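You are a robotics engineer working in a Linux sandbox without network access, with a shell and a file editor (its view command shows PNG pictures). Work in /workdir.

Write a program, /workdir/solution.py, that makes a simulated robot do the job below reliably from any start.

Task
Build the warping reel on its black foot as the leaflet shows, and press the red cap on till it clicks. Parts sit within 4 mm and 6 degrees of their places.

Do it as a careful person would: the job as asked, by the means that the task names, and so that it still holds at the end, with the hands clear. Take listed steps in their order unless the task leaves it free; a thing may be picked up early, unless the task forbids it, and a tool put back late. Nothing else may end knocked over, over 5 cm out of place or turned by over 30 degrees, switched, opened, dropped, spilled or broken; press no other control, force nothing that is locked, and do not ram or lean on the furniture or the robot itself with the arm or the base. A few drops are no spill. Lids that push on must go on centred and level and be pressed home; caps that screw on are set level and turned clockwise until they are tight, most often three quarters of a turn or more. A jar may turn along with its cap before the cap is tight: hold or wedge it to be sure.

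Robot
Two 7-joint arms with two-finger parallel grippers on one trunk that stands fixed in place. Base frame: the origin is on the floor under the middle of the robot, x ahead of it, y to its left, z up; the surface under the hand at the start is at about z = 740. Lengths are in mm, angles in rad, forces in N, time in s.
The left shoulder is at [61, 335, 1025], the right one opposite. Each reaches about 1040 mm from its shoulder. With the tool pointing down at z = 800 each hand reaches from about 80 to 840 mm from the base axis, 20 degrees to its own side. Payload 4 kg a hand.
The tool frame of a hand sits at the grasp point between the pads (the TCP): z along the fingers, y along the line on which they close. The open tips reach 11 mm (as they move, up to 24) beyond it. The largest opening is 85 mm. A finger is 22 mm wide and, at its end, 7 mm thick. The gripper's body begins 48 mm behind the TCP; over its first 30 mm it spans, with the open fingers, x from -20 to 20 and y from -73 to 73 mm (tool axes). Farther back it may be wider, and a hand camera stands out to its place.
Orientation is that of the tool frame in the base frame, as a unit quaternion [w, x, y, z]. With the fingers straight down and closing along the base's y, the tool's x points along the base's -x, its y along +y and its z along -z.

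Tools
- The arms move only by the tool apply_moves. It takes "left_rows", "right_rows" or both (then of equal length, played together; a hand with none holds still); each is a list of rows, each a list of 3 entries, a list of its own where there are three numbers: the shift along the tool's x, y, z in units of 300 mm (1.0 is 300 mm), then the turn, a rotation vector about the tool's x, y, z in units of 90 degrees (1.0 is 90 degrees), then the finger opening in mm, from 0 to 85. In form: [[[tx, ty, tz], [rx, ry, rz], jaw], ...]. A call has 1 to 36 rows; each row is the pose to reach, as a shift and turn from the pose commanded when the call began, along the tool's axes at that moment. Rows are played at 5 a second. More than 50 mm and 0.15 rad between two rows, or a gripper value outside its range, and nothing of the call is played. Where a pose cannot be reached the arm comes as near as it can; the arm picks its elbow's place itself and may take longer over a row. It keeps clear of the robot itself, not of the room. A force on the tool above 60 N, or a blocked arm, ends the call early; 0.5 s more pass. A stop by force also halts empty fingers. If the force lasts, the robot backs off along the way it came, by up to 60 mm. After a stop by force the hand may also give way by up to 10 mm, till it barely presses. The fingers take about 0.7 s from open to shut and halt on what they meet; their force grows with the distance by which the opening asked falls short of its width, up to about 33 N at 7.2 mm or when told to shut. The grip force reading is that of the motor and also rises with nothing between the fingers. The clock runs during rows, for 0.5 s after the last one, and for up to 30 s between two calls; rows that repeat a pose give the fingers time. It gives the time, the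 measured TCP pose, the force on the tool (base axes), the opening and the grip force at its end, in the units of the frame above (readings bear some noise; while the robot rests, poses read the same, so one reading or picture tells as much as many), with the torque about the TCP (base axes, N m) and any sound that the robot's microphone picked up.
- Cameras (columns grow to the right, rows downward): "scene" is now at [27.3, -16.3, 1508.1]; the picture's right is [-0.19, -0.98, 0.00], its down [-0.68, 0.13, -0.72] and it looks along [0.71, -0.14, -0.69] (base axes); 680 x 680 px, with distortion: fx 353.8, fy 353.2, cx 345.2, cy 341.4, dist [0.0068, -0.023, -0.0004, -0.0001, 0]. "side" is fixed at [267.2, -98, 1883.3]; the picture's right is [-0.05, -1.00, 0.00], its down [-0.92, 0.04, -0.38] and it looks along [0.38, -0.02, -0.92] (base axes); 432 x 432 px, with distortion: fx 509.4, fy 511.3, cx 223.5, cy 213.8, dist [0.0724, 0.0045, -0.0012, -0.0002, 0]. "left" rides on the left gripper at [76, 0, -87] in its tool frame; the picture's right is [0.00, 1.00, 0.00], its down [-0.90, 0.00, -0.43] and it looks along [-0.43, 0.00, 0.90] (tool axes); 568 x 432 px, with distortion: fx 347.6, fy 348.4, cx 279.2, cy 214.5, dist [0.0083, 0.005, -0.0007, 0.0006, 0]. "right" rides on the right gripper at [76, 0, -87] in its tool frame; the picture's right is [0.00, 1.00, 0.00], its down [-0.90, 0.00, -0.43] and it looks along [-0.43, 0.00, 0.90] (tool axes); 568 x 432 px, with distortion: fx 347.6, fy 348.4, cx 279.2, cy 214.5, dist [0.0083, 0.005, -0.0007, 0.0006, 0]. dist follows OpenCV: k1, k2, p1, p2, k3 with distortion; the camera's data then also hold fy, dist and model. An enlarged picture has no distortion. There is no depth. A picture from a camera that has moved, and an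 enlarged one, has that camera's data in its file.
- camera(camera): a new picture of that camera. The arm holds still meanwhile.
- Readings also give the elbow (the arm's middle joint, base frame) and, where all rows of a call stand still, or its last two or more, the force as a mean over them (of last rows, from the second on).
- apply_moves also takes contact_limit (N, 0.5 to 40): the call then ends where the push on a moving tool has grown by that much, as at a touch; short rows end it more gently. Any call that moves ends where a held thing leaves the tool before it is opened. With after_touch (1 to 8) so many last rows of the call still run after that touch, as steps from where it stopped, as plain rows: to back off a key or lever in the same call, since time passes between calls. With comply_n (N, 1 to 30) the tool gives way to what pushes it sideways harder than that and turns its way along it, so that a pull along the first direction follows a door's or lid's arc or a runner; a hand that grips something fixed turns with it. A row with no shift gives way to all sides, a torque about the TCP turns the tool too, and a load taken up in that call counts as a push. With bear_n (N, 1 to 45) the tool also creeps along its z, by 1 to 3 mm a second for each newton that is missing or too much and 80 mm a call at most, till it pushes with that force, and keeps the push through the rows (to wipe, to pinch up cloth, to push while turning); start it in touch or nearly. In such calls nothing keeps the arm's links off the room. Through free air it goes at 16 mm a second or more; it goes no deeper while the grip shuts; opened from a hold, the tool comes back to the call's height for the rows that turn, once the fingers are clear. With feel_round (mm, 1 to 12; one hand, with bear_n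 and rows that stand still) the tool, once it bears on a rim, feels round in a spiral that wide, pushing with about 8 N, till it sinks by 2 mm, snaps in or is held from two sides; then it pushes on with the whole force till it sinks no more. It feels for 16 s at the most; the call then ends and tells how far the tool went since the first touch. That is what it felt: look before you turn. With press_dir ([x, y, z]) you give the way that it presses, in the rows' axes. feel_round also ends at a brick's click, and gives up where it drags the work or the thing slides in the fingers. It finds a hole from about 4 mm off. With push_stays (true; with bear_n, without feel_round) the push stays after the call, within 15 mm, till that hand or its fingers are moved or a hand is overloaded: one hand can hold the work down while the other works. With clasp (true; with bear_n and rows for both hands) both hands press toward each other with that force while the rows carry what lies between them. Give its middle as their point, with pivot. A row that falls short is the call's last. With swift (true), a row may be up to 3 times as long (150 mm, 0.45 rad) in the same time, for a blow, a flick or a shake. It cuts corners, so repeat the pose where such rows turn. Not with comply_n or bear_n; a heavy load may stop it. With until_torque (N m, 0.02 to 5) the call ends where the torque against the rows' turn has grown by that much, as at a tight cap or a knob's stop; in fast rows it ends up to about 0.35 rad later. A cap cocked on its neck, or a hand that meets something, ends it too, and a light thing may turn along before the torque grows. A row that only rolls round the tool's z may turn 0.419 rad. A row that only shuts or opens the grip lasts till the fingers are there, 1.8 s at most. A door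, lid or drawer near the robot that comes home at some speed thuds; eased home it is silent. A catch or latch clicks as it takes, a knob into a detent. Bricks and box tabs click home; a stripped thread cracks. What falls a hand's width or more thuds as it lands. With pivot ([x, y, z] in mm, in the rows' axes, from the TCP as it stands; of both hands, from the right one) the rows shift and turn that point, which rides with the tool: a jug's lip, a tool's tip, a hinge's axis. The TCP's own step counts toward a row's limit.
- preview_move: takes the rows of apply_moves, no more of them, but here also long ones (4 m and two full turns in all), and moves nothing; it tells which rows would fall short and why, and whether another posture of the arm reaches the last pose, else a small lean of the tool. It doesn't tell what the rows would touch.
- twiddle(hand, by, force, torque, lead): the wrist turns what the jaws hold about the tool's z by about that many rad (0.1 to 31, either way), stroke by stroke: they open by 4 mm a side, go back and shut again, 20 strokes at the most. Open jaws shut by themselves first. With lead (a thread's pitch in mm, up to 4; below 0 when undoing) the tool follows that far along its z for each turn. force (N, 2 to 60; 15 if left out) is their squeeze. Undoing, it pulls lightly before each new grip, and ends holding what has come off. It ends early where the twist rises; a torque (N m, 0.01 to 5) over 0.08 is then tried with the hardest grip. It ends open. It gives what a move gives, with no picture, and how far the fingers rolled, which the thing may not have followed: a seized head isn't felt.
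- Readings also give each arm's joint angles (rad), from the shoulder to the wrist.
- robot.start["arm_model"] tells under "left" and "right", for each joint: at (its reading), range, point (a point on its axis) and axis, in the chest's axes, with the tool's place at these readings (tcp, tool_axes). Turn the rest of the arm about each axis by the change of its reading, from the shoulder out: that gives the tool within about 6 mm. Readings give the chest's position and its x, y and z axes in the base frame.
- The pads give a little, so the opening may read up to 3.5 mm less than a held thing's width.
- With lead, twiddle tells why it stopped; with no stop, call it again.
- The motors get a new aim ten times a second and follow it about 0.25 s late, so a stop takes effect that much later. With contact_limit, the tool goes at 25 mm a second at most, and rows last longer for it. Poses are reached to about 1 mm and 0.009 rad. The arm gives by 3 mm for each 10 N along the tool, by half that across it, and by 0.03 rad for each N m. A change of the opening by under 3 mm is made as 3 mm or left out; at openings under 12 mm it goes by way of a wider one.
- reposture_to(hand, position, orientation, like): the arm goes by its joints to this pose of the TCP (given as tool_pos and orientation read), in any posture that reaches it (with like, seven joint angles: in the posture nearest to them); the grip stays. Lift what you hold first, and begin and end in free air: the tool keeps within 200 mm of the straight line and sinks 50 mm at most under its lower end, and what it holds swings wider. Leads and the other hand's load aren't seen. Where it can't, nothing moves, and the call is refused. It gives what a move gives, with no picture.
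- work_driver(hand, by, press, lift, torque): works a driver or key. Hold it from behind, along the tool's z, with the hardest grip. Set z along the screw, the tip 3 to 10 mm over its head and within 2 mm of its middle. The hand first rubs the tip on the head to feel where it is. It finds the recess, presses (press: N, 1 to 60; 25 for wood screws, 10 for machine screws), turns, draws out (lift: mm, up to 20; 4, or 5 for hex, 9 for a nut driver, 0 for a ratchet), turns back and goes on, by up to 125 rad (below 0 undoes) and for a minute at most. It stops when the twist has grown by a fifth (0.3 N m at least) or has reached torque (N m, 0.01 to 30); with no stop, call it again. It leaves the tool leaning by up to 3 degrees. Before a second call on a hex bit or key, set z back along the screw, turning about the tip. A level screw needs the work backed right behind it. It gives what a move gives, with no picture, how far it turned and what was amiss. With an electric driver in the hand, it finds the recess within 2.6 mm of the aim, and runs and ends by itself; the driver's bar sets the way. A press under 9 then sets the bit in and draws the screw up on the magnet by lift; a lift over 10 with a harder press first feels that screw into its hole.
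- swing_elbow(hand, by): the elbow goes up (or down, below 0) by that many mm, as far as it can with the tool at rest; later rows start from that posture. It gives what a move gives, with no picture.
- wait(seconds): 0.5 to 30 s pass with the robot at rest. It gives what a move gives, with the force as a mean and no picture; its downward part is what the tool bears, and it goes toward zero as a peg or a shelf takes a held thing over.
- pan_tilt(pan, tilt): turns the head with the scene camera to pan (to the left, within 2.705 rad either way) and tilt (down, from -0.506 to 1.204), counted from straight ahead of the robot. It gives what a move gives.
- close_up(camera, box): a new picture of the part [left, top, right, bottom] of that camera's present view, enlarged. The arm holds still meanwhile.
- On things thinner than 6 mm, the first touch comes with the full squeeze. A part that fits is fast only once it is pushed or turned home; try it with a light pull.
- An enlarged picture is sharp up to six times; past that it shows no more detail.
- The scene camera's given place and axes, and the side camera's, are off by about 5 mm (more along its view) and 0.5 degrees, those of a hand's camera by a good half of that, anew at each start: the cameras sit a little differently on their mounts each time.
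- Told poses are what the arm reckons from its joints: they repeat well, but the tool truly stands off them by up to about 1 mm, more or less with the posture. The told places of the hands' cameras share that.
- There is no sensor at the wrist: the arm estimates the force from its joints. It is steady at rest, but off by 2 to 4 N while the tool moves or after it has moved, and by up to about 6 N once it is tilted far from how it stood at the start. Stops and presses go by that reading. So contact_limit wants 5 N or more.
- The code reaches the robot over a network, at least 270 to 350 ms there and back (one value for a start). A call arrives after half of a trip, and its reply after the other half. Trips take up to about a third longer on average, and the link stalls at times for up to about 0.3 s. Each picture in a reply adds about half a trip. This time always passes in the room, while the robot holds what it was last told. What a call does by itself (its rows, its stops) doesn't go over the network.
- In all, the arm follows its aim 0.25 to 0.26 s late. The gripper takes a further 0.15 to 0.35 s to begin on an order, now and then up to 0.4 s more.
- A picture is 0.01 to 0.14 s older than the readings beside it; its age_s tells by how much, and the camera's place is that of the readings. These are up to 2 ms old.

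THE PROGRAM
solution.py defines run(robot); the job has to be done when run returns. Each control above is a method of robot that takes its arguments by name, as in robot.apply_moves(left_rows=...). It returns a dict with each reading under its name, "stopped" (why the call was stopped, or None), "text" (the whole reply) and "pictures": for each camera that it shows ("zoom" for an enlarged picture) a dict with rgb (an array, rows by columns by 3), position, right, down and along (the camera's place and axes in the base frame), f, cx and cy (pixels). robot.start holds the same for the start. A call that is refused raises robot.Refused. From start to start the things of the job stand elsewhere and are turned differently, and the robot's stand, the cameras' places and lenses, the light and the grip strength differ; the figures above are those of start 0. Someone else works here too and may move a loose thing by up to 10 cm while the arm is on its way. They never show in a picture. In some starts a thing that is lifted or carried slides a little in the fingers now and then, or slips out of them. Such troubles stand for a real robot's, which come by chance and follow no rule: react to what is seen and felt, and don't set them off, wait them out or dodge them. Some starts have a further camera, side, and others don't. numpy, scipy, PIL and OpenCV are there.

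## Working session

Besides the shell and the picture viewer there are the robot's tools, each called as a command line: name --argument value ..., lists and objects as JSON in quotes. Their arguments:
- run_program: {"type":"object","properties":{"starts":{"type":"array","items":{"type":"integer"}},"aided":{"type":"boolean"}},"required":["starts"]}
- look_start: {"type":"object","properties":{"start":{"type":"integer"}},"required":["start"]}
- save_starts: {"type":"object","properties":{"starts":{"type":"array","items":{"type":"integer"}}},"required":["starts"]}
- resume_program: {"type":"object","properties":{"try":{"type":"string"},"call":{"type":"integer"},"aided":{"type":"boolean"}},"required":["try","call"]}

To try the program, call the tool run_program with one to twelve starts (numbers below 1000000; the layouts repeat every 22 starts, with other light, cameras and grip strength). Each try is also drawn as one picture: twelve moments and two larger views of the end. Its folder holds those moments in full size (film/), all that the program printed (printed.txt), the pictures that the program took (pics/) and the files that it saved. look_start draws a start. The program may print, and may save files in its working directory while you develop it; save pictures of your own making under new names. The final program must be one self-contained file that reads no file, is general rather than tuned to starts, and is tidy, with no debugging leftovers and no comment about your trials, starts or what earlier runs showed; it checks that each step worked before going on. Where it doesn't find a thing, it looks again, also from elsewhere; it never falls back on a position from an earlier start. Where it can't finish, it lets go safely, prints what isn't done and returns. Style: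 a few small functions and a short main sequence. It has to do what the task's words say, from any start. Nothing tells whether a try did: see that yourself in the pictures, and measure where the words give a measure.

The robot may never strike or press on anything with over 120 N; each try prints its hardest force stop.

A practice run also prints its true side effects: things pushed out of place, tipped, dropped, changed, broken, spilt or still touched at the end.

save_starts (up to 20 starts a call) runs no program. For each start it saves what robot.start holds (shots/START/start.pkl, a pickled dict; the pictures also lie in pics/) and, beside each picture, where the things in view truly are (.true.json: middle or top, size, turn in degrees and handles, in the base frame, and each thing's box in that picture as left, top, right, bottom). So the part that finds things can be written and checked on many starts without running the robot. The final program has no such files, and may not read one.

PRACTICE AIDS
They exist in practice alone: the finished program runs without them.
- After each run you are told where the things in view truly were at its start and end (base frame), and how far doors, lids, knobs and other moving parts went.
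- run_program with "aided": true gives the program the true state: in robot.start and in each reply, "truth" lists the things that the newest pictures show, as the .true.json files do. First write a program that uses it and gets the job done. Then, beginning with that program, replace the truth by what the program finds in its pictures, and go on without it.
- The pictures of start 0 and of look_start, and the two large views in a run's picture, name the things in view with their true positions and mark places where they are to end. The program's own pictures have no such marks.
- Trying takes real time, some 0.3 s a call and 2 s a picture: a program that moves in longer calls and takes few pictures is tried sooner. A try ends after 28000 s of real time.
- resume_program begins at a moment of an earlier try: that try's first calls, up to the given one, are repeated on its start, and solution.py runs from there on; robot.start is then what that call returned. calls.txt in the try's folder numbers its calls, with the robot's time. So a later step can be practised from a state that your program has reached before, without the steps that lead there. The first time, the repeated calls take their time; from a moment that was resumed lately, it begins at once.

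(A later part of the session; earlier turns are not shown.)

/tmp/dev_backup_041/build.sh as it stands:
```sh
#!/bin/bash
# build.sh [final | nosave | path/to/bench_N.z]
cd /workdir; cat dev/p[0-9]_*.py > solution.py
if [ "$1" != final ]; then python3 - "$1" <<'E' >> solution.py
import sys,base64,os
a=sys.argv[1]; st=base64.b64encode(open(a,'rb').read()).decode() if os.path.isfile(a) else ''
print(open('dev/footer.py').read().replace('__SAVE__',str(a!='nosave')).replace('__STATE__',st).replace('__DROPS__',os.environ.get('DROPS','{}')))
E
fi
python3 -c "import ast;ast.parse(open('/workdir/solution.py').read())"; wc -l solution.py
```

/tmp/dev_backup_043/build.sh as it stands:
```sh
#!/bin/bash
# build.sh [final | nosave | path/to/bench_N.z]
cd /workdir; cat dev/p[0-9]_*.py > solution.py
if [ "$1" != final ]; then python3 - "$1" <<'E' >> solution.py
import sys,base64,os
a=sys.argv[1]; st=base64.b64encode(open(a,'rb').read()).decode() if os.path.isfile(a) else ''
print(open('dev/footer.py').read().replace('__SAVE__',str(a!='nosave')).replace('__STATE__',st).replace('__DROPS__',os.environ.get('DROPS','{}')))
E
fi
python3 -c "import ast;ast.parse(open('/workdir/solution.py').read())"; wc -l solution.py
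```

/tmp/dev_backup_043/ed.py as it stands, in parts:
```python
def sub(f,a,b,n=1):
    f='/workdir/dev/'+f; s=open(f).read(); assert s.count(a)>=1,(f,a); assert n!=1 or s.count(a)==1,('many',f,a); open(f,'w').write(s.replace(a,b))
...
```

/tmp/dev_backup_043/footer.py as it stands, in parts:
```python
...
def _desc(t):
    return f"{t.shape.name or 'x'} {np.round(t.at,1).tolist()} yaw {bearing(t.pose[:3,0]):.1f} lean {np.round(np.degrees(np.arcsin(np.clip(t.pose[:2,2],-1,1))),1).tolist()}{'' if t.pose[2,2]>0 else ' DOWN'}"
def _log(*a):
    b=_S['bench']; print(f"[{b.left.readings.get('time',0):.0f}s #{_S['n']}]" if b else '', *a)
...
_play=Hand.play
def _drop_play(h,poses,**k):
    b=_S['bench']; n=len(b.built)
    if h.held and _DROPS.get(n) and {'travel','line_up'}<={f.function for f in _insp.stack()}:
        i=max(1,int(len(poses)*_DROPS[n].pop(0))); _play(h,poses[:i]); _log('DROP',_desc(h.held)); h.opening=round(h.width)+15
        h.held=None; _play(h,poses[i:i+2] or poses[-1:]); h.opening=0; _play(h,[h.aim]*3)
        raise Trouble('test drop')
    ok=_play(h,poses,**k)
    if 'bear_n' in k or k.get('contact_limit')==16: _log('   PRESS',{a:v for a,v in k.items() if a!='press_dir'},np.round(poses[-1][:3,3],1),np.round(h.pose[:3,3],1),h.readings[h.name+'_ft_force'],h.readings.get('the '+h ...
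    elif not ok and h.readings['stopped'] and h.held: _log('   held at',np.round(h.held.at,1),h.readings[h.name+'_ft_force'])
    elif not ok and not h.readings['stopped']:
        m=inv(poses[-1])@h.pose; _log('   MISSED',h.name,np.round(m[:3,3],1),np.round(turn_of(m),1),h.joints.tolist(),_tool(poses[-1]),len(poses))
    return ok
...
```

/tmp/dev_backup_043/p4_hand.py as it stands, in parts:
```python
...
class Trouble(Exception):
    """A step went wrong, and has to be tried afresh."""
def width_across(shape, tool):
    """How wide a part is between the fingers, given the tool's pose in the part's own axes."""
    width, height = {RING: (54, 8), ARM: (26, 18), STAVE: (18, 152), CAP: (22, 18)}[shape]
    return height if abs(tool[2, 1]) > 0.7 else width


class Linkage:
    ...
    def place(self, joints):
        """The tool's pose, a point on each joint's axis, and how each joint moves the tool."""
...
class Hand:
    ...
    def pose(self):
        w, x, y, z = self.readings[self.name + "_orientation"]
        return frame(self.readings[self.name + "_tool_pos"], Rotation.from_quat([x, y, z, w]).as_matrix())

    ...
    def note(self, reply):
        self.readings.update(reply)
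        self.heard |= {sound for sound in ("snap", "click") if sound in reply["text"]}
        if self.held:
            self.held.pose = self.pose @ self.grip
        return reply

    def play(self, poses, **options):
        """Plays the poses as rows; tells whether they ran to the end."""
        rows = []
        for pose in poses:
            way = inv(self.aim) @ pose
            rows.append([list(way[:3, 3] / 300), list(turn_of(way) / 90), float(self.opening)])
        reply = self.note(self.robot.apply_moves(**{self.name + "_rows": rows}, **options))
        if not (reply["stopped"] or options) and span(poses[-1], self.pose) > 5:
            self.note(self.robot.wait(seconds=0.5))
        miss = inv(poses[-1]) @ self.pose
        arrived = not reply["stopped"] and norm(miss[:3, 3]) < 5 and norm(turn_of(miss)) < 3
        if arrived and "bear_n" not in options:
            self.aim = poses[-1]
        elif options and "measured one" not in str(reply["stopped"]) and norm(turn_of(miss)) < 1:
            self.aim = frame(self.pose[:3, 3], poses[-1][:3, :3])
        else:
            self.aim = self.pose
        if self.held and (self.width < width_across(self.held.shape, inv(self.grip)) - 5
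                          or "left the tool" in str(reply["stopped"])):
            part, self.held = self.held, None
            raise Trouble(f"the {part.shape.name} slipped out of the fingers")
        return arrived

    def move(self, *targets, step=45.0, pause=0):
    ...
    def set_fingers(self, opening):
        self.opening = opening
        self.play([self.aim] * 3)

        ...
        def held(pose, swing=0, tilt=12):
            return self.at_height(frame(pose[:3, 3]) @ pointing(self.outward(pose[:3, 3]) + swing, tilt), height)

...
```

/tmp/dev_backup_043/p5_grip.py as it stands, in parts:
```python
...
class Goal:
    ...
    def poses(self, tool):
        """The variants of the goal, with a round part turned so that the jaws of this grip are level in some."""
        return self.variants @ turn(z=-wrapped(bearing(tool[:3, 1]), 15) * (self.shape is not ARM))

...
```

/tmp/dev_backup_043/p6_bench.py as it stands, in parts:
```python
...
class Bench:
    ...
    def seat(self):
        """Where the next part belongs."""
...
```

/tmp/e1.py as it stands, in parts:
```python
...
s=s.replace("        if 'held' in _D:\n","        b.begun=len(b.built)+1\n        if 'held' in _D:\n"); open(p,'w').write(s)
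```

```bash
cd /workdir && sed -n 290,372p runs/043_start285/printed.txt | cut -c1-190; echo; sed -n 36,60p runs/043_start286/printed.txt | cut -c1-190; echo; sed -n 122,165p runs/043_start288/printed.txt | cut -c1-190
```

```text
[805s #321]    upright? True 1 [576.  45.] 0.79 lean [-1.2 -0.2] 0.78 glint [1.05]
[805s #321]    upright? True 1 [470. -81.] 0.82 lean [0.1 0.2] 0.82 glint False
[805s #321]    upright? True 1 [700. -61.] 0.73 lean [-0.9  0.1] 0.73 glint False
[805s #321] TAKE cross arm [620.2, 273.0, 755.8] yaw -6.1 lean [-0.3, -0.5] DOWN at [568.2, 278.7, 774.5] head -6 tilt 28
[812s #323]    fit take cross arm [620.9, 272.5, 755.5] yaw -6.1 lean [-0.2, -0.5] DOWN True 0.91
[821s #328] took left 26.0 at [569.1, 278.1, 819.4] head -6 tilt 28 [0.099, 0.581, 0.009, 2.112, 0.419, -0.038, -0.414]
[829s #329]    travel left [1.49, 1.23] 2 1.49 now 1.38 [1.206, 0.588, 0.555, 1.449, 0.101, 0.853, -0.923]
[829s #331] held cross arm [584.2, -42.0, 963.4] yaw 5.5 lean [2.4, 0.4] DOWN moved [ 0.5 -0.8 -1.2] [ 0.2 -2.2  0.5] 0.9
[829s #331]    fit follow_foot foot [584.9, -73.6, 740.0] yaw 0.0 lean [0.0, 0.0] True 0.78
[829s #331]    fit measure_seat x [585.2, -73.7, 740.0] yaw 0.0 lean [0.0, 0.0] True 0.78
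[829s #331] seat [585.2 -73.7 921. ] at [531.3, -45.8, 983.0] head 5 tilt 28 [1.206, 0.588, 0.555, 1.449, 0.101, 0.853, -0.923]
[838s #337] over: off [ 0.2  0.1 38.3]
[849s #339]    PRESS {'contact_limit': 16} [533.3 -77.5 956. ] [533.6 -76.4 956.1] [-1.2, 0.9, 0.6] None
[856s #340]    PRESS {'contact_limit': 16} [533.3 -77.5 947.9] [533.6 -76.9 950.6] [0.2, -0.4, 6.4] None
[856s #341]    stopped: stopped in row 5 (left hand): the force on the tool changed by as much as was asked; the commanded pose now li
[858s #341]    held at [585.9 -73.4 928.9] [0.4, 1.6, 2.5]
[858s #342]    stopped: stopped in row 5 (left hand): the force on the tool changed by as much as was asked; the commanded pose now li
[860s #342]    held at [586.1 -73.8 929. ] [-1.5, -0.2, 1.6]
[860s #342] lowered: False off [ 0.9 -0.1  8. ] [-1.5, -0.2, 1.6]
[862s #343] TROUBLE the cross arm doesn't go home
the cross arm doesn't go home
[864s #346] held cross arm [581.6, -42.4, 964.7] yaw 5.5 lean [-0.9, -0.3] DOWN moved [ 0.1 -0.2 -0. ] [-0.1  0.9 -0. ] 0.89
[864s #346]    fit follow_foot foot [585.1, -73.4, 740.0] yaw -0.0 lean [0.0, 0.0] True 0.8
[864s #346]    fit measure_seat x [585.3, -73.7, 740.0] yaw -0.0 lean [0.0, -0.0] True 0.78
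[864s #346] seat [585.3 -73.7 921. ] at [529.5, -45.9, 986.6] head 5 tilt 26 [1.175, 0.586, 0.538, 1.412, 0.058, 0.906, -0.876]
[873s #352] over: off [-0.8 -0.7 38.6]
[884s #354]    PRESS {'contact_limit': 16} [532.7 -78.  955.4] [532.6 -78.2 954.9] [1.7, 0.3, 0.5] None
[891s #355]    PRESS {'contact_limit': 16} [532.7 -78.  947.5] [532.8 -77.7 946.7] [-1.1, 0.6, 0.1] None
[893s #356] lowered: True off [ 0.6 -0.2 -0.6] [0.0, 2.9, 3.0]
[896s #359]    seated? cross arm [585.4, -73.8, 920.8] yaw 6.5 lean [0.4, 0.2] DOWN 0.9 1.0
[898s #360] SAVED 9 built
[909s #363]    fit follow_foot foot [585.2, -70.8, 740.0] yaw 0.0 lean [-0.0, 0.0] True 0.72
[909s #363]    upright? True 1 [ 599. -186.] 0.8 lean [-0.9  1.1] 0.78 glint [1.06]
[909s #363]    upright? True 1 [572.  45.] 0.79 lean [-0.3 -0.1] 0.79 glint [1.04]
[909s #363]    upright? True 1 [470. -83.] 0.81 lean [-2.2  0.4] 0.8 glint [1.01]
[909s #363]    upright? True 1 [699. -59.] 0.63 lean [-1.4  0.1] 0.66 glint [1.09]
[917s #367]    fit inspect rack [596.4, -367.1, 740.0] yaw -18.0 lean [0.0, 0.0] True 0.85
[917s #367] scan 2 cap sure
[917s #367]       cap [692.1, -462.4, 751.7] yaw 27.5 lean [72.7, -17.3] True 0.69
[917s #367]    CPU scan 3.8
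[917s #367]    CPU plan 1.6
[917s #367]    CPU plan 7.1
[917s #367] TAKE cap [692.1, -462.4, 751.7] yaw 27.5 lean [72.7, -17.3] at [694.3, -463.0, 767.2] head -17 tilt 8
[931s #369]    fit take cap [692.4, -462.3, 751.7] yaw 130.0 lean [72.8, -17.2] DOWN True 0.61
[943s #376] took right 21.6 at [695.3, -463.6, 812.8] head -17 tilt 8 [-0.143, 1.164, 0.262, 0.648, -0.246, 1.491, 0.005]
[949s #377]    travel right [0.69, 1.03, 1.03] 3 1.03 now 1.45 [0.501, 0.661, 0.436, 1.948, -0.663, 0.677, -1.173]
[949s #378] held cap [468.5, -200.3, 776.4] yaw -88.1 lean [-0.1, -88.1] moved [-0.8  1.4 -0.6] [-1.9 -0.  -0.4] 0.54
[965s #387] TAKE cap [470.5, -200.2, 751.0] yaw -0.0 lean [-0.0, -90.0] at [470.5, -213.3, 767.4] head -90 tilt 35
[968s #389]    fit take cap [474.3, -200.1, 751.5] yaw -36.4 lean [1.1, -88.9] True 0.55
[978s #395] took right 21.6 at [474.5, -213.6, 812.6] head -89 tilt 35 [-0.049, 0.712, 0.145, 1.944, -0.96, 0.897, -0.609]
[989s #397]    CPU travel 1.6
[989s #397]    travel right [1.38, 0.5] 2 1.38 now 0.6 [1.433, 0.438, 0.728, 2.176, 1.728, 0.382, -2.456]
[989s #399] held cap [539.2, -69.7, 968.9] yaw 0.3 lean [-9.3, -1.9] moved [-0.1  1.   3.9] [ 1.9 -9.6  0. ] 0.8
[989s #399]    fit follow_foot foot [585.7, -70.4, 740.0] yaw -0.0 lean [0.0, 0.0] True 0.73
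[989s #399]    fit measure_seat x [585.8, -70.7, 740.0] yaw -0.0 lean [0.0, -0.0] True 0.71
[989s #399] seat [585.8 -70.7 941. ] at [523.1, -70.8, 978.1] head 0 tilt 54 [1.433, 0.438, 0.728, 2.176, 1.728, 0.382, -2.456]
[1000s #405] over: off [-0.1  0.  17.6]
[1000s #406]    stopped: stopped in row 10 (right hand): the force on the tool changed by as much as was asked; the commanded pose now 
[1003s #406]    held at [586.7 -70.5 944.9] [1.3, 0.1, -1.3]
[1003s #406] lowered: True off [0.9 0.2 3.9] [1.3, 0.1, -1.3]
[1005s #407]    PRESS {'bear_n': 14} [572.2 -71.1 956.5] [572.4 -70.9 954.8] [-2.9, -2.4, 14.8] None
[1007s #408]    PRESS {'bear_n': 22} [572.4 -70.9 954.8] [572.4 -70.8 954.6] [-5.0, -3.5, 22.0] None
[1009s #409]    PRESS {'bear_n': 30} [572.4 -70.8 954.6] [572.3 -70.7 954.3] [-5.7, -4.8, 30.3] None
[1011s #410]    PRESS {'bear_n': 2} [572.3 -70.7 954.3] [572.3 -70.7 956.1] [1.0, -0.5, 2.5] None
[1015s #412] TROUBLE the cap doesn't go home
the cap doesn't go home
[1015s #412] TROUBLE the cap can't be brought to its seat with this grip
the cap can't be brought to its seat with this grip
[1015s #412] TROUBLE the cap can't be brought to its seat with this grip
the cap can't be brought to its seat with this grip
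[1025s #413]    CPU travel 1.7
[1025s #413]    travel right [0.41, 0.41] 2 0.41 now 0.65 [1.262, 0.902, 0.557, 2.073, 0.808, 0.494, -2.402]
[1025s #414] held cap [466.9, -200.9, 771.5] yaw -45.4 lean [7.9, -3.8] moved [-1.7  0.1 -0.7] [ 3.8  7.7 -0.4] 0.66
[1033s #421]    stopped: stopped in row 18 (right hand): the force on the tool changed by as much as was asked; the commanded pose now 
[1037s #421]    held at [ 469.8 -200.8  752.7] [-2.5, 0.9, -2.1]
[1053s #426]    fit follow_foot foot [584.2, -71.2, 740.0] yaw 0.0 lean [0.0, 0.0] True 0.71
[1053s #426] scan 1 cross arm 
[1053s #426] scan 1 bearing ring 
[1053s #426] scan 1 cap 
[1053s #426]       cap [470.9, -199.5, 751.0] yaw 0.0 lean [0.0, 0.0] False 0.86
[1053s #426] scan 1 stave 
[1053s #426]       rack [594.5, -365.5, 740.0] yaw -18.1 lean [0.0, -0.0] False 0.81
[1062s #430]    fit inspect rack [594.5, -365.5, 740.0] yaw -18.1 lean [0.0, -0.0] False 0.0

[93s #29]       stave [698.5, -325.0, 823.8] yaw -0.4 lean [0.2, 0.3] False 0.65
[93s #29]       stave [756.3, -325.4, 823.5] yaw -0.4 lean [-0.3, 0.4] False 0.62
[93s #29]       rack [688.2, -355.5, 740.0] yaw -0.4 lean [0.0, -0.0] False 0.83
[100s #30] SAVED 0 built
[106s #34]    fit inspect rack [699.4, -361.0, 740.0] yaw 0.1 lean [-0.0, -0.0] True 0.89
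[106s #34] scan 2 bearing ring sure
[106s #34]       bearing ring [623.1, -357.8, 750.6] yaw -179.9 lean [-0.5, -0.0] True 0.88
[106s #34] TAKE bearing ring [623.1, -357.8, 750.6] yaw -179.9 lean [-0.5, -0.0] at [616.8, -352.6, 767.7] head -40 tilt 55
[111s #36]    fit take bearing ring [623.1, -357.8, 750.6] yaw -179.9 lean [-0.5, -0.0] False 0.06
[111s #36] TROUBLE the bearing ring is not where it was
[111s #36] took right 67.3 at [617.0, -353.0, 810.4] head -40 tilt 55 [0.855, 1.004, 0.71, 2.086, -0.99, -0.374, -0.222]
the bearing ring is not where it was
[122s #37]    travel right [0.73, -0.27, -0.22] 5 0.73 now 1.53 [-1.391, 0.162, -0.883, 1.841, 0.155, 0.932, -0.066]
[125s #39]    fit follow_foot foot [694.3, -138.0, 740.0] yaw 0.0 lean [0.0, 0.0] True 0.66
[125s #39] scan 1 cross arm 
[125s #39]       cross arm [708.9, 152.1, 755.0] yaw 0.7 lean [-0.0, -0.0] DOWN False 0.84
[125s #39]       cross arm [707.2, 261.9, 755.0] yaw 0.5 lean [-0.0, -0.0] DOWN False 0.83
[125s #39]       cross arm [709.7, 97.4, 755.0] yaw 0.8 lean [0.0, -0.0] False 0.78
[125s #39]       cross arm [708.0, 206.8, 755.0] yaw 0.7 lean [0.0, 0.0] False 0.78
[125s #39]    CPU scan 3.4
[125s #39]    CPU find_rack 1.6
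[125s #39] scan 1 bearing ring 
[125s #39]       bearing ring [649.9, -370.1, 751.0] yaw -0.0 lean [0.0, -0.0] False 0.88
[125s #39] scan 1 cap 
[125s #39]       cap [587.0, -416.2, 751.0] yaw 0.0 lean [0.0, 0.0] False 0.68

[413s #163] seat [638.3 -62.2 852. ] at [616.8, -73.9, 932.3] head 30 tilt 28 [0.194, 0.557, -0.319, 1.649, 0.272, 0.485, -0.113]
[423s #169] over: off [ 0.6  0.7 25. ]
[426s #170] lowered: True off [-0.6 -0.1 -0.9] [-0.9, 1.1, 0.9]
[430s #173]    seated? stave [639.1, -62.6, 852.3] yaw 15.1 lean [0.1, -0.2] 0.66 1.0
[432s #174] SAVED 5 built
[432s #174] TAKE stave [701.5, -435.0, 824.9] yaw -11.8 lean [-0.2, 0.1] at [698.5, -434.6, 874.2] head -7 tilt 28
[437s #176]    fit take stave [701.1, -434.6, 824.6] yaw -11.8 lean [0.1, 0.1] True 0.63
[449s #182] took right 18.0 at [698.6, -434.1, 919.4] head -7 tilt 28 [-0.283, 0.625, -0.176, 1.543, 0.18, 0.503, -0.098]
[454s #183]    travel right [1.48, 1.38] 2 1.48 now 1.48 [0.086, 0.717, -0.234, 1.326, 0.232, 0.63, -0.119]
[454s #185] held stave [743.6, -173.0, 882.9] yaw 10.3 lean [-0.3, 0.1] moved [0.4 0.2 0.1] [-0.3 -0.1 -0. ] 0.73
[454s #185]    fit measure_seat x [763.6, -167.2, 783.3] yaw 4.7 lean [0.0, 0.0] True 0.66
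[454s #185] seat [ 763.6 -167.2  852. ] at [740.0, -174.1, 932.5] head 15 tilt 28 [0.086, 0.717, -0.234, 1.326, 0.232, 0.63, -0.119]
[461s #189] over: off [ 0.1 -0.4 25. ]
[465s #190] lowered: True off [-0.6  0.  -1.3] [-0.8, 0.1, 0.4]
[468s #193]    seated? stave [773.3, -168.5, 847.2] yaw 10.3 lean [9.3, 0.8] 0.63 1.0
[468s #193] TROUBLE the stave doesn't sit right
[470s #194] SAVED 5 built
the stave doesn't sit right
[476s #196]    fit follow_foot foot [648.6, -175.8, 740.0] yaw -0.0 lean [-0.0, -0.0] True 0.64
[476s #196] scan 1 cross arm 
[476s #196]       cross arm [718.6, 226.8, 755.0] yaw -3.3 lean [0.0, 0.0] DOWN False 0.85
[476s #196]       cross arm [715.1, 170.2, 755.0] yaw -3.3 lean [-0.0, -0.0] False 0.81
[476s #196]    CPU scan 2.0
[476s #196] scan 1 bearing ring 
[476s #196] scan 1 cap 
[476s #196]       cap [595.3, -403.1, 751.0] yaw 0.0 lean [0.0, 0.0] False 0.56
[476s #196]    seated? stave [761.6, -166.5, 851.7] yaw -0.0 lean [1.8, 3.4] 0.51 1.0
[476s #196] scan 1 stave 
[476s #196]       stave [758.7, -449.1, 825.0] yaw -11.8 lean [-0.2, -0.2] False 0.6
[476s #196]       stave [671.7, -374.1, 752.0] yaw -98.5 lean [9.5, 80.5] DOWN False 0.53
[476s #196]       rack [697.6, -405.4, 740.0] yaw -11.8 lean [-0.0, 0.0] False 0.81
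[476s #196]    CPU scan 2.3
[489s #200]    fit inspect rack [698.4, -404.3, 740.0] yaw -11.7 lean [-0.0, -0.0] True 0.77
[489s #200]    seated? stave [773.4, -169.2, 847.9] yaw -0.2 lean [9.3, 1.1] 0.67 1.0
[489s #200] scan 2 stave sure
[489s #200]       stave [758.9, -447.6, 824.1] yaw -11.7 lean [-0.0, 0.1] False 0.74
[489s #200]       stave [773.4, -169.2, 847.9] yaw -0.2 lean [9.3, 1.1] True 0.67
[489s #200]       rack [698.4, -404.3, 740.0] yaw -11.7 lean [-0.0, -0.0] False 0.77
[489s #200] TAKE stave [773.4, -169.2, 847.9] yaw -0.2 lean [9.3, 1.1] at [778.7, -168.6, 897.0] head 7 tilt 19
[492s #202]    fit take stave [773.6, -169.1, 847.6] yaw -0.4 lean [9.3, 1.0] True 0.77
[508s #208] took right 18.0 at [759.7, -170.5, 943.2] head 6 tilt 28 [0.188, 0.744, -0.12, 1.218, 0.23, 0.71, -0.283]
[510s #209]    travel right [1.25, 1.38] 2 1.38 now 1.48 [0.093, 0.717, -0.222, 1.323, 0.216, 0.634, -0.112]
[510s #211] held stave [743.6, -172.3, 882.8] yaw 8.1 lean [-0.1, -0.3] moved [ 0.1  0.3 -0.5] [-0.  -0.1 -0. ] 0.72
[510s #211]    fit measure_seat x [762.8, -169.7, 782.0] yaw 3.0 lean [0.0, -0.0] True 0.76
```

```bash
cd /workdir && sed -n 150,198p runs/043_start285/printed.txt | cut -c1-190; ls runs/043_start285/ | head -120 | tr '\n' ' '; grep -c . runs/04[0-3]*/printed.txt | head -0; grep -n "upright? False 2\|stave doesn't sit" runs/0[34]*/printed.txt | cut -c1-170
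```

```text
[463s #156]       stave [596.7, -398.9, 824.9] yaw -17.9 lean [-0.1, -0.1] True 0.73
[463s #156]       stave [651.8, -416.9, 824.8] yaw -17.9 lean [0.1, 0.0] True 0.72
[463s #156]       rack [596.3, -367.4, 740.0] yaw -17.9 lean [0.0, -0.0] False 0.75
[463s #156] TAKE stave [615.4, -342.4, 824.9] yaw -17.9 lean [-0.2, 0.4] at [612.4, -342.1, 874.2] head 1 tilt 28
[467s #158]    fit take stave [615.1, -341.9, 824.9] yaw -17.9 lean [0.1, -0.0] True 0.75
[478s #163] took right 18.0 at [612.0, -341.5, 919.7] head 1 tilt 28 [-0.15, 0.442, -0.152, 1.881, 0.127, 0.337, -0.066]
[483s #164]    travel right [1.56, 1.56] 2 1.56 now 1.63 [0.138, 0.372, -0.152, 1.948, 0.182, 0.339, -0.161]
[483s #166] held stave [572.9, -194.8, 883.1] yaw -4.0 lean [-0.2, 0.4] moved [0.4 1.1 0.4] [-0.3 -0.  -0. ] 0.73
[483s #166]    fit follow_foot foot [585.2, -70.5, 740.0] yaw -0.0 lean [0.0, 0.0] True 0.79
[483s #166]    fit measure_seat x [594.5, -185.6, 782.1] yaw -85.4 lean [-0.0, 0.0] True 0.76
[483s #166] seat [ 594.5 -185.6  852. ] at [569.6, -196.5, 932.0] head 15 tilt 28 [0.138, 0.372, -0.152, 1.948, 0.182, 0.339, -0.161]
[492s #172] over: off [ 0.2  0.3 25.2]
[496s #173] lowered: True off [-0.3 -0.7 -1.1] [0.1, 0.4, -1.6]
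[499s #176]    seated? stave [595.0, -185.6, 852.5] yaw -3.9 lean [0.2, -0.2] 0.77 0.99
[502s #177] SAVED 4 built
[502s #177] TAKE stave [670.3, -359.8, 824.9] yaw -17.9 lean [0.0, -0.0] at [667.5, -359.6, 874.2] head -3 tilt 28
[505s #179]    fit take stave [670.5, -359.7, 824.9] yaw -17.9 lean [0.1, -0.0] True 0.73
[520s #187] took right 17.6 at [667.3, -359.3, 918.9] head -3 tilt 28 [-0.112, 0.541, -0.087, 1.695, 0.106, 0.421, -0.091]
[531s #189]    travel right [1.56, 1.46] 2 1.56 now 1.57 [0.52, 0.543, -0.22, 1.655, 0.396, 0.499, -0.461]
[531s #191] held stave [555.4, 35.4, 882.9] yaw 15.2 lean [0.0, 0.1] moved [-0.3  1.5 -0.1] [-0.  0. -0.] 0.73
[531s #191]    fit follow_foot foot [585.2, -71.1, 740.0] yaw -0.0 lean [0.0, -0.0] True 0.83
[531s #191]    fit measure_seat x [574.5, 44.9, 783.0] yaw 95.3 lean [0.0, 0.0] True 0.7
[531s #191] seat [574.5  44.9 852. ] at [553.4, 32.6, 932.3] head 30 tilt 28 [0.52, 0.543, -0.22, 1.655, 0.396, 0.499, -0.461]
[541s #197] over: off [ 0.4  0.  25.4]
[544s #198] lowered: True off [-0.1 -0.3 -1.5] [-0.4, 0.3, -0.5]
[548s #201]    seated? stave [575.1, 43.4, 852.6] yaw 15.1 lean [0.3, -0.1] 0.79 0.99
[550s #202] SAVED 5 built
[550s #202] TAKE stave [596.7, -398.9, 824.9] yaw -17.9 lean [-0.1, -0.1] at [593.9, -398.6, 874.2] head -9 tilt 28
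[556s #204]    fit take stave [596.7, -398.9, 824.9] yaw -17.9 lean [0.1, -0.0] True 0.73
[566s #209] took right 17.6 at [593.7, -398.7, 919.5] head -9 tilt 28 [-0.18, 0.41, -0.077, 1.929, 0.155, 0.318, -0.173]
[574s #210]    travel right [1.58, 1.23] 2 1.58 now 1.49 [0.175, 0.67, -0.307, 1.438, 0.216, 0.576, 0.002]
[574s #212] held stave [681.4, -71.1, 883.4] yaw 21.1 lean [-0.2, 0.2] moved [-0.1  1.3  0.2] [-0.3 -0.1 -0. ] 0.73
[574s #212]    fit measure_seat x [699.8, -61.7, 782.8] yaw 4.7 lean [-0.0, 0.0] True 0.81
[574s #212] seat [699.8 -61.7 852. ] at [679.3, -73.6, 932.5] head 30 tilt 28 [0.175, 0.67, -0.307, 1.438, 0.216, 0.576, 0.002]
[577s #213] over: off [ 0.1 -0.2 25.1]
[581s #214] lowered: True off [ 0.5 -0.4 -0.9] [0.8, 0.3, -0.8]
[584s #217]    seated? stave [700.3, -62.5, 852.7] yaw 20.8 lean [0.5, 0.1] 0.82 0.99
[587s #218] SAVED 6 built
[587s #218] TAKE stave [651.8, -416.9, 824.8] yaw -17.9 lean [0.1, 0.0] at [649.1, -416.7, 874.1] head -4 tilt 28
[592s #220]    fit take stave [651.9, -417.0, 824.9] yaw -17.9 lean [0.1, -0.0] True 0.72
[606s #228] took right 17.6 at [648.8, -416.7, 919.4] head -4 tilt 28 [-0.284, 0.524, -0.162, 1.737, 0.098, 0.4, 0.009]
[614s #229]    travel right [1.52, 1.52] 2 1.52 now 1.7 [0.724, 0.248, 0.033, 2.14, 0.579, 0.36, -0.934]
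[614s #231] held stave [447.9, -86.5, 882.3] yaw 1.4 lean [-0.1, 0.4] moved [0.4 0.8 0.7] [-0.2 -0.1  0. ] 0.69
[614s #231]    fit follow_foot foot [585.1, -70.7, 740.0] yaw -0.0 lean [0.0, -0.0] True 0.78
[614s #231]    fit measure_seat x [469.7, -80.2, 782.6] yaw -175.3 lean [-0.0, -0.0] True 0.74
[614s #231] seat [469.7 -80.2 852. ] at [444.9, -87.9, 930.5] head 15 tilt 28 [0.724, 0.248, 0.033, 2.14, 0.579, 0.36, -0.934]
[624s #237] over: off [ 0.2 -0.3 24.3]
[627s #238] lowered: True off [ 0.1  0.2 -0.2] [0.7, 1.0, -2.0]
[630s #241]    seated? stave [470.4, -80.8, 853.0] yaw 1.3 lean [0.3, 0.0] 0.82 0.98
bench_127.z bench_150.z bench_177.z bench_202.z bench_218.z bench_242.z bench_289.z bench_30.z bench_319.z bench_360.z bench_463.z bench_91.z calls.txt film film.png ov_007_scan.jpg ov_029_scan.jpg ov_034_scan.jpg ov_036_take.jpg ov_055_scan.jpg ov_059_scan.jpg ov_063_scan.jpg ov_066_take.jpg ov_077_seat.jpg ov_090_seated.jpg ov_097_scan.jpg ov_099_take.jpg ov_112_seat.jpg ov_126_seated.jpg ov_129_take.jpg ov_138_seat.jpg ov_149_seated.jpg ov_156_scan.jpg ov_158_take.jpg ov_166_seat.jpg ov_176_seated.jpg ov_179_take.jpg ov_191_seat.jpg ov_201_seated.jpg ov_204_take.jpg ov_212_seat.jpg ov_217_seated.jpg ov_220_take.jpg ov_231_seat.jpg ov_241_seated.jpg ov_245_upright.jpg ov_249_scan.jpg ov_249_upright.jpg ov_251_take.jpg ov_253_scan.jpg ov_257_scan.jpg ov_259_take.jpg ov_261_scan.jpg ov_265_scan.jpg ov_267_take.jpg ov_280_seat.jpg ov_288_seated.jpg ov_295_scan.jpg ov_297_take.jpg ov_308_seat.jpg ov_318_seated.jpg ov_323_take.jpg ov_331_seat.jpg ov_346_seat.jpg ov_359_seated.jpg ov_367_scan.jpg ov_369_take.jpg ov_389_take.jpg ov_399_seat.jpg ov_426_scan.jpg ov_430_scan.jpg ov_436_scan.jpg ov_438_take.jpg ov_451_seat.jpg pics printed.txt solution.py st_007_scan_ARM.pkl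 st_007_scan_CAP.pkl st_007_scan_RING.pkl st_007_scan_STAVE.pkl st_029_scan_ARM.pkl st_029_scan_CAP.pkl st_029_scan_RING.pkl st_029_scan_STAVE.pkl st_034_scan_RING.pkl st_036_take.pkl st_043_held.pkl st_055_scan_ARM.pkl st_055_scan_CAP.pkl st_055_scan_RING.pkl st_055_scan_STAVE.pkl st_059_scan_RING.pkl st_063_scan_RING.pkl st_066_take.pkl st_077_held.pkl st_090_seated.pkl st_097_scan_ARM.pkl st_099_take.pkl st_112_held.pkl st_126_seated.pkl st_129_take.pkl st_138_held.pkl st_149_seated.pkl st_156_scan_STAVE.pkl st_158_take.pkl st_166_held.pkl st_176_seated.pkl st_179_take.pkl st_191_held.pkl st_201_seated.pkl st_204_take.pkl st_212_held.pkl st_217_seated.pkl st_220_take.pkl st_231_held.pkl st_241_seated.pkl st_245_upright.pkl st_249_scan_STAVE.pkl st_249_upright.pkl runs/031_start231/printed.txt:217:[707s #257] TROUBLE the stave doesn't sit right
runs/031_start231/printed.txt:218:the stave doesn't sit right
runs/031_start244/printed.txt:155:[505s #199] TROUBLE the stave doesn't sit right
runs/031_start244/printed.txt:156:the stave doesn't sit right
runs/031_start253/printed.txt:223:[786s #296]    upright? False 2 [695. -58.] 0.7 lean [0.3 0.1] 0.7 glint [0.68, 0.97]
runs/031_start253/printed.txt:273:[1006s #369]    upright? False 2 [695. -59.] 0.79 lean [0.2 0.1] 0.79 glint [0.98, 0.7]
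runs/039_start271/printed.txt:173:[545s #230] TROUBLE the stave doesn't sit right
runs/039_start271/printed.txt:174:the stave doesn't sit right
runs/039_start271/printed.txt:219:[630s #276]    upright? False 2 [663. -76.] 0.41 lean [ 9.3 -3.9] 0.67 glint False
runs/039_start271/printed.txt:238:[677s #302]    upright? False 2 [727.  75.] 0.31 lean [4.3 9.5] 0.64 glint False
runs/039_start271/printed.txt:257:[721s #329] TROUBLE the stave doesn't sit right
runs/039_start271/printed.txt:258:the stave doesn't sit right
runs/042_start274/printed.txt:1:the stave doesn't sit right
runs/043_start285/printed.txt:204:[648s #249]    upright? False 2 [700. -62.] 0.32 lean [-8.1  7.2] 0.79 glint False
runs/043_start288/printed.txt:137:[468s #193] TROUBLE the stave doesn't sit right
runs/043_start288/printed.txt:139:the stave doesn't sit right
```

```bash
cd /workdir; python3 - <<'E'
import cv2,numpy as np
r='runs/043_start285/'
ims=[cv2.imread(r+f) for f in ('ov_217_seated.jpg','ov_231_seat.jpg','ov_241_seated.jpg','ov_249_upright.jpg','ov_251_take.jpg')]
print([i.shape for i in ims])
row=lambda l:np.hstack(l)
a=np.hstack([ims[0],ims[1]]); b=np.hstack([ims[2],ims[3]])
cv2.imwrite('/tmp/m285.png',np.vstack([a,b]))
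E
```

```text
[(440, 568, 3), (440, 1136, 3), (440, 568, 3), (440, 1136, 3), (440, 568, 3)]
```

View /tmp/m285.png

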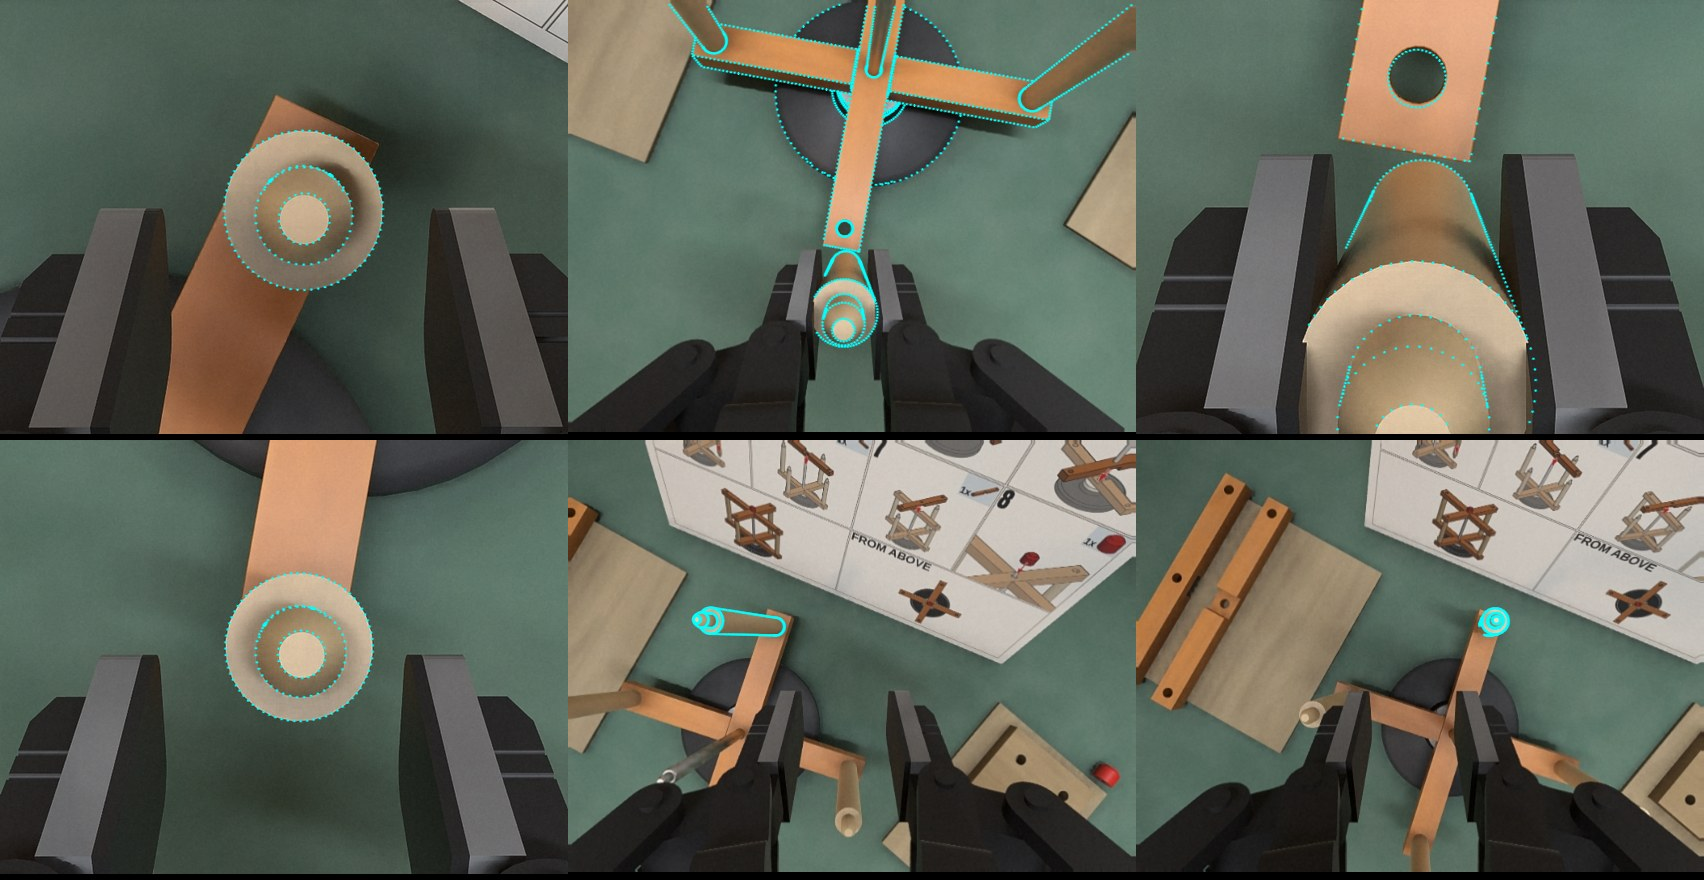

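```bash
cd /workdir && cat dev/ed.py && python3 - <<'E'
import re
p='dev/p4_hand.py'; s=open(p).read()
old='''        if self.held and (self.width < width_across(self.held.shape, inv(self.grip)) - 5
                          or "left the tool" in str(reply["stopped"])):
            part, self.held = self.held, None
            raise Trouble(f"the {part.shape.name} slipped out of the fingers")
        return arrived
'''
new='''        if self.held:
            self.check_hold("left the tool" in str(reply["stopped"]))
        return arrived

    def check_hold(self, lost):
        """If the part is gone, opens the fingers, which may have shut on the axle or a peg in its place."""
        shape, width = self.held.shape, width_across(self.held.shape, inv(self.grip))
        if lost or self.width < width - 5:
            self.held = None
            self.set_fingers(width + 12)
            raise Trouble(f"the {shape.name} slipped out of the fingers")
'''
assert old in s; open(p,'w').write(s.replace(old,new))
p='dev/footer.py'; s=open(p).read()
old="    ok=_play(h,poses,**k)\n"
new='''    if h.held and _DROPS.get(f'low{n}') and 'lower' in {f.function for f in _insp.stack()} and 'bear_n' not in k:
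        want=_DROPS[f'low{n}'][0]; seat=b.seat().pose[2,3]; hs=[(p@h.grip)[2,3]-seat for p in poses]
        if min(hs)<=want:
            _DROPS[f'low{n}'].pop(0); i=1+next(j for j,z in enumerate(hs) if z<=want); _play(h,poses[:i],**k); _log('DROP',_desc(h.held)); held=h.held
            h.opening=round(h.width)+6; h.held=None; _play(h,[h.aim]*4); h.opening=0; _play(h,[h.aim]*3); h.held=held; _log('   width',h.width); h.check_hold(True)
    ok=_play(h,poses,**k)
'''
assert old in s; open(p,'w').write(s.replace(old,new))
E
DROPS="{'low0':[90],'low1':[100],'low2':[80],'low3':[20],'low4':[10],'low7':[25],'low8':[25],'low9':[12]}" dev/build.sh
```

```text
def sub(f,a,b,n=1):
    f='/workdir/dev/'+f; s=open(f).read(); assert s.count(a)>=1,(f,a); assert n!=1 or s.count(a)==1,('many',f,a); open(f,'w').write(s.replace(a,b))
def block(f,start,end,new):
    f='/workdir/dev/'+f; s=open(f).read(); a=s.index(start); b=s.index(end,a+1) if end else len(s); open(f,'w').write(s[:a]+new+s[b:])
2158 solution.py
```

```bash
cd /workdir && python3 - <<'E'
import sys; sys.path.insert(0,'dev')
from ed import *
sub('footer.py',"want=_DROPS[f'low{n}'][0];","want=_DROPS[f'low{n}'][0]=(lambda w:float(np.random.default_rng().uniform(*w)) if isinstance(w,tuple) else w)(_DROPS[f'low{n}'][0]);")
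E
DROPS="{'low0':[(20,175)],'low1':[(20,165)],'low2':[(10,165)],'low3':[(5,24)],'low6':[(5,24)],'low7':[(8,36)],'low8':[(8,36)],'low9':[(6,17)]}" dev/build.sh
```

```text
2158 solution.py
```

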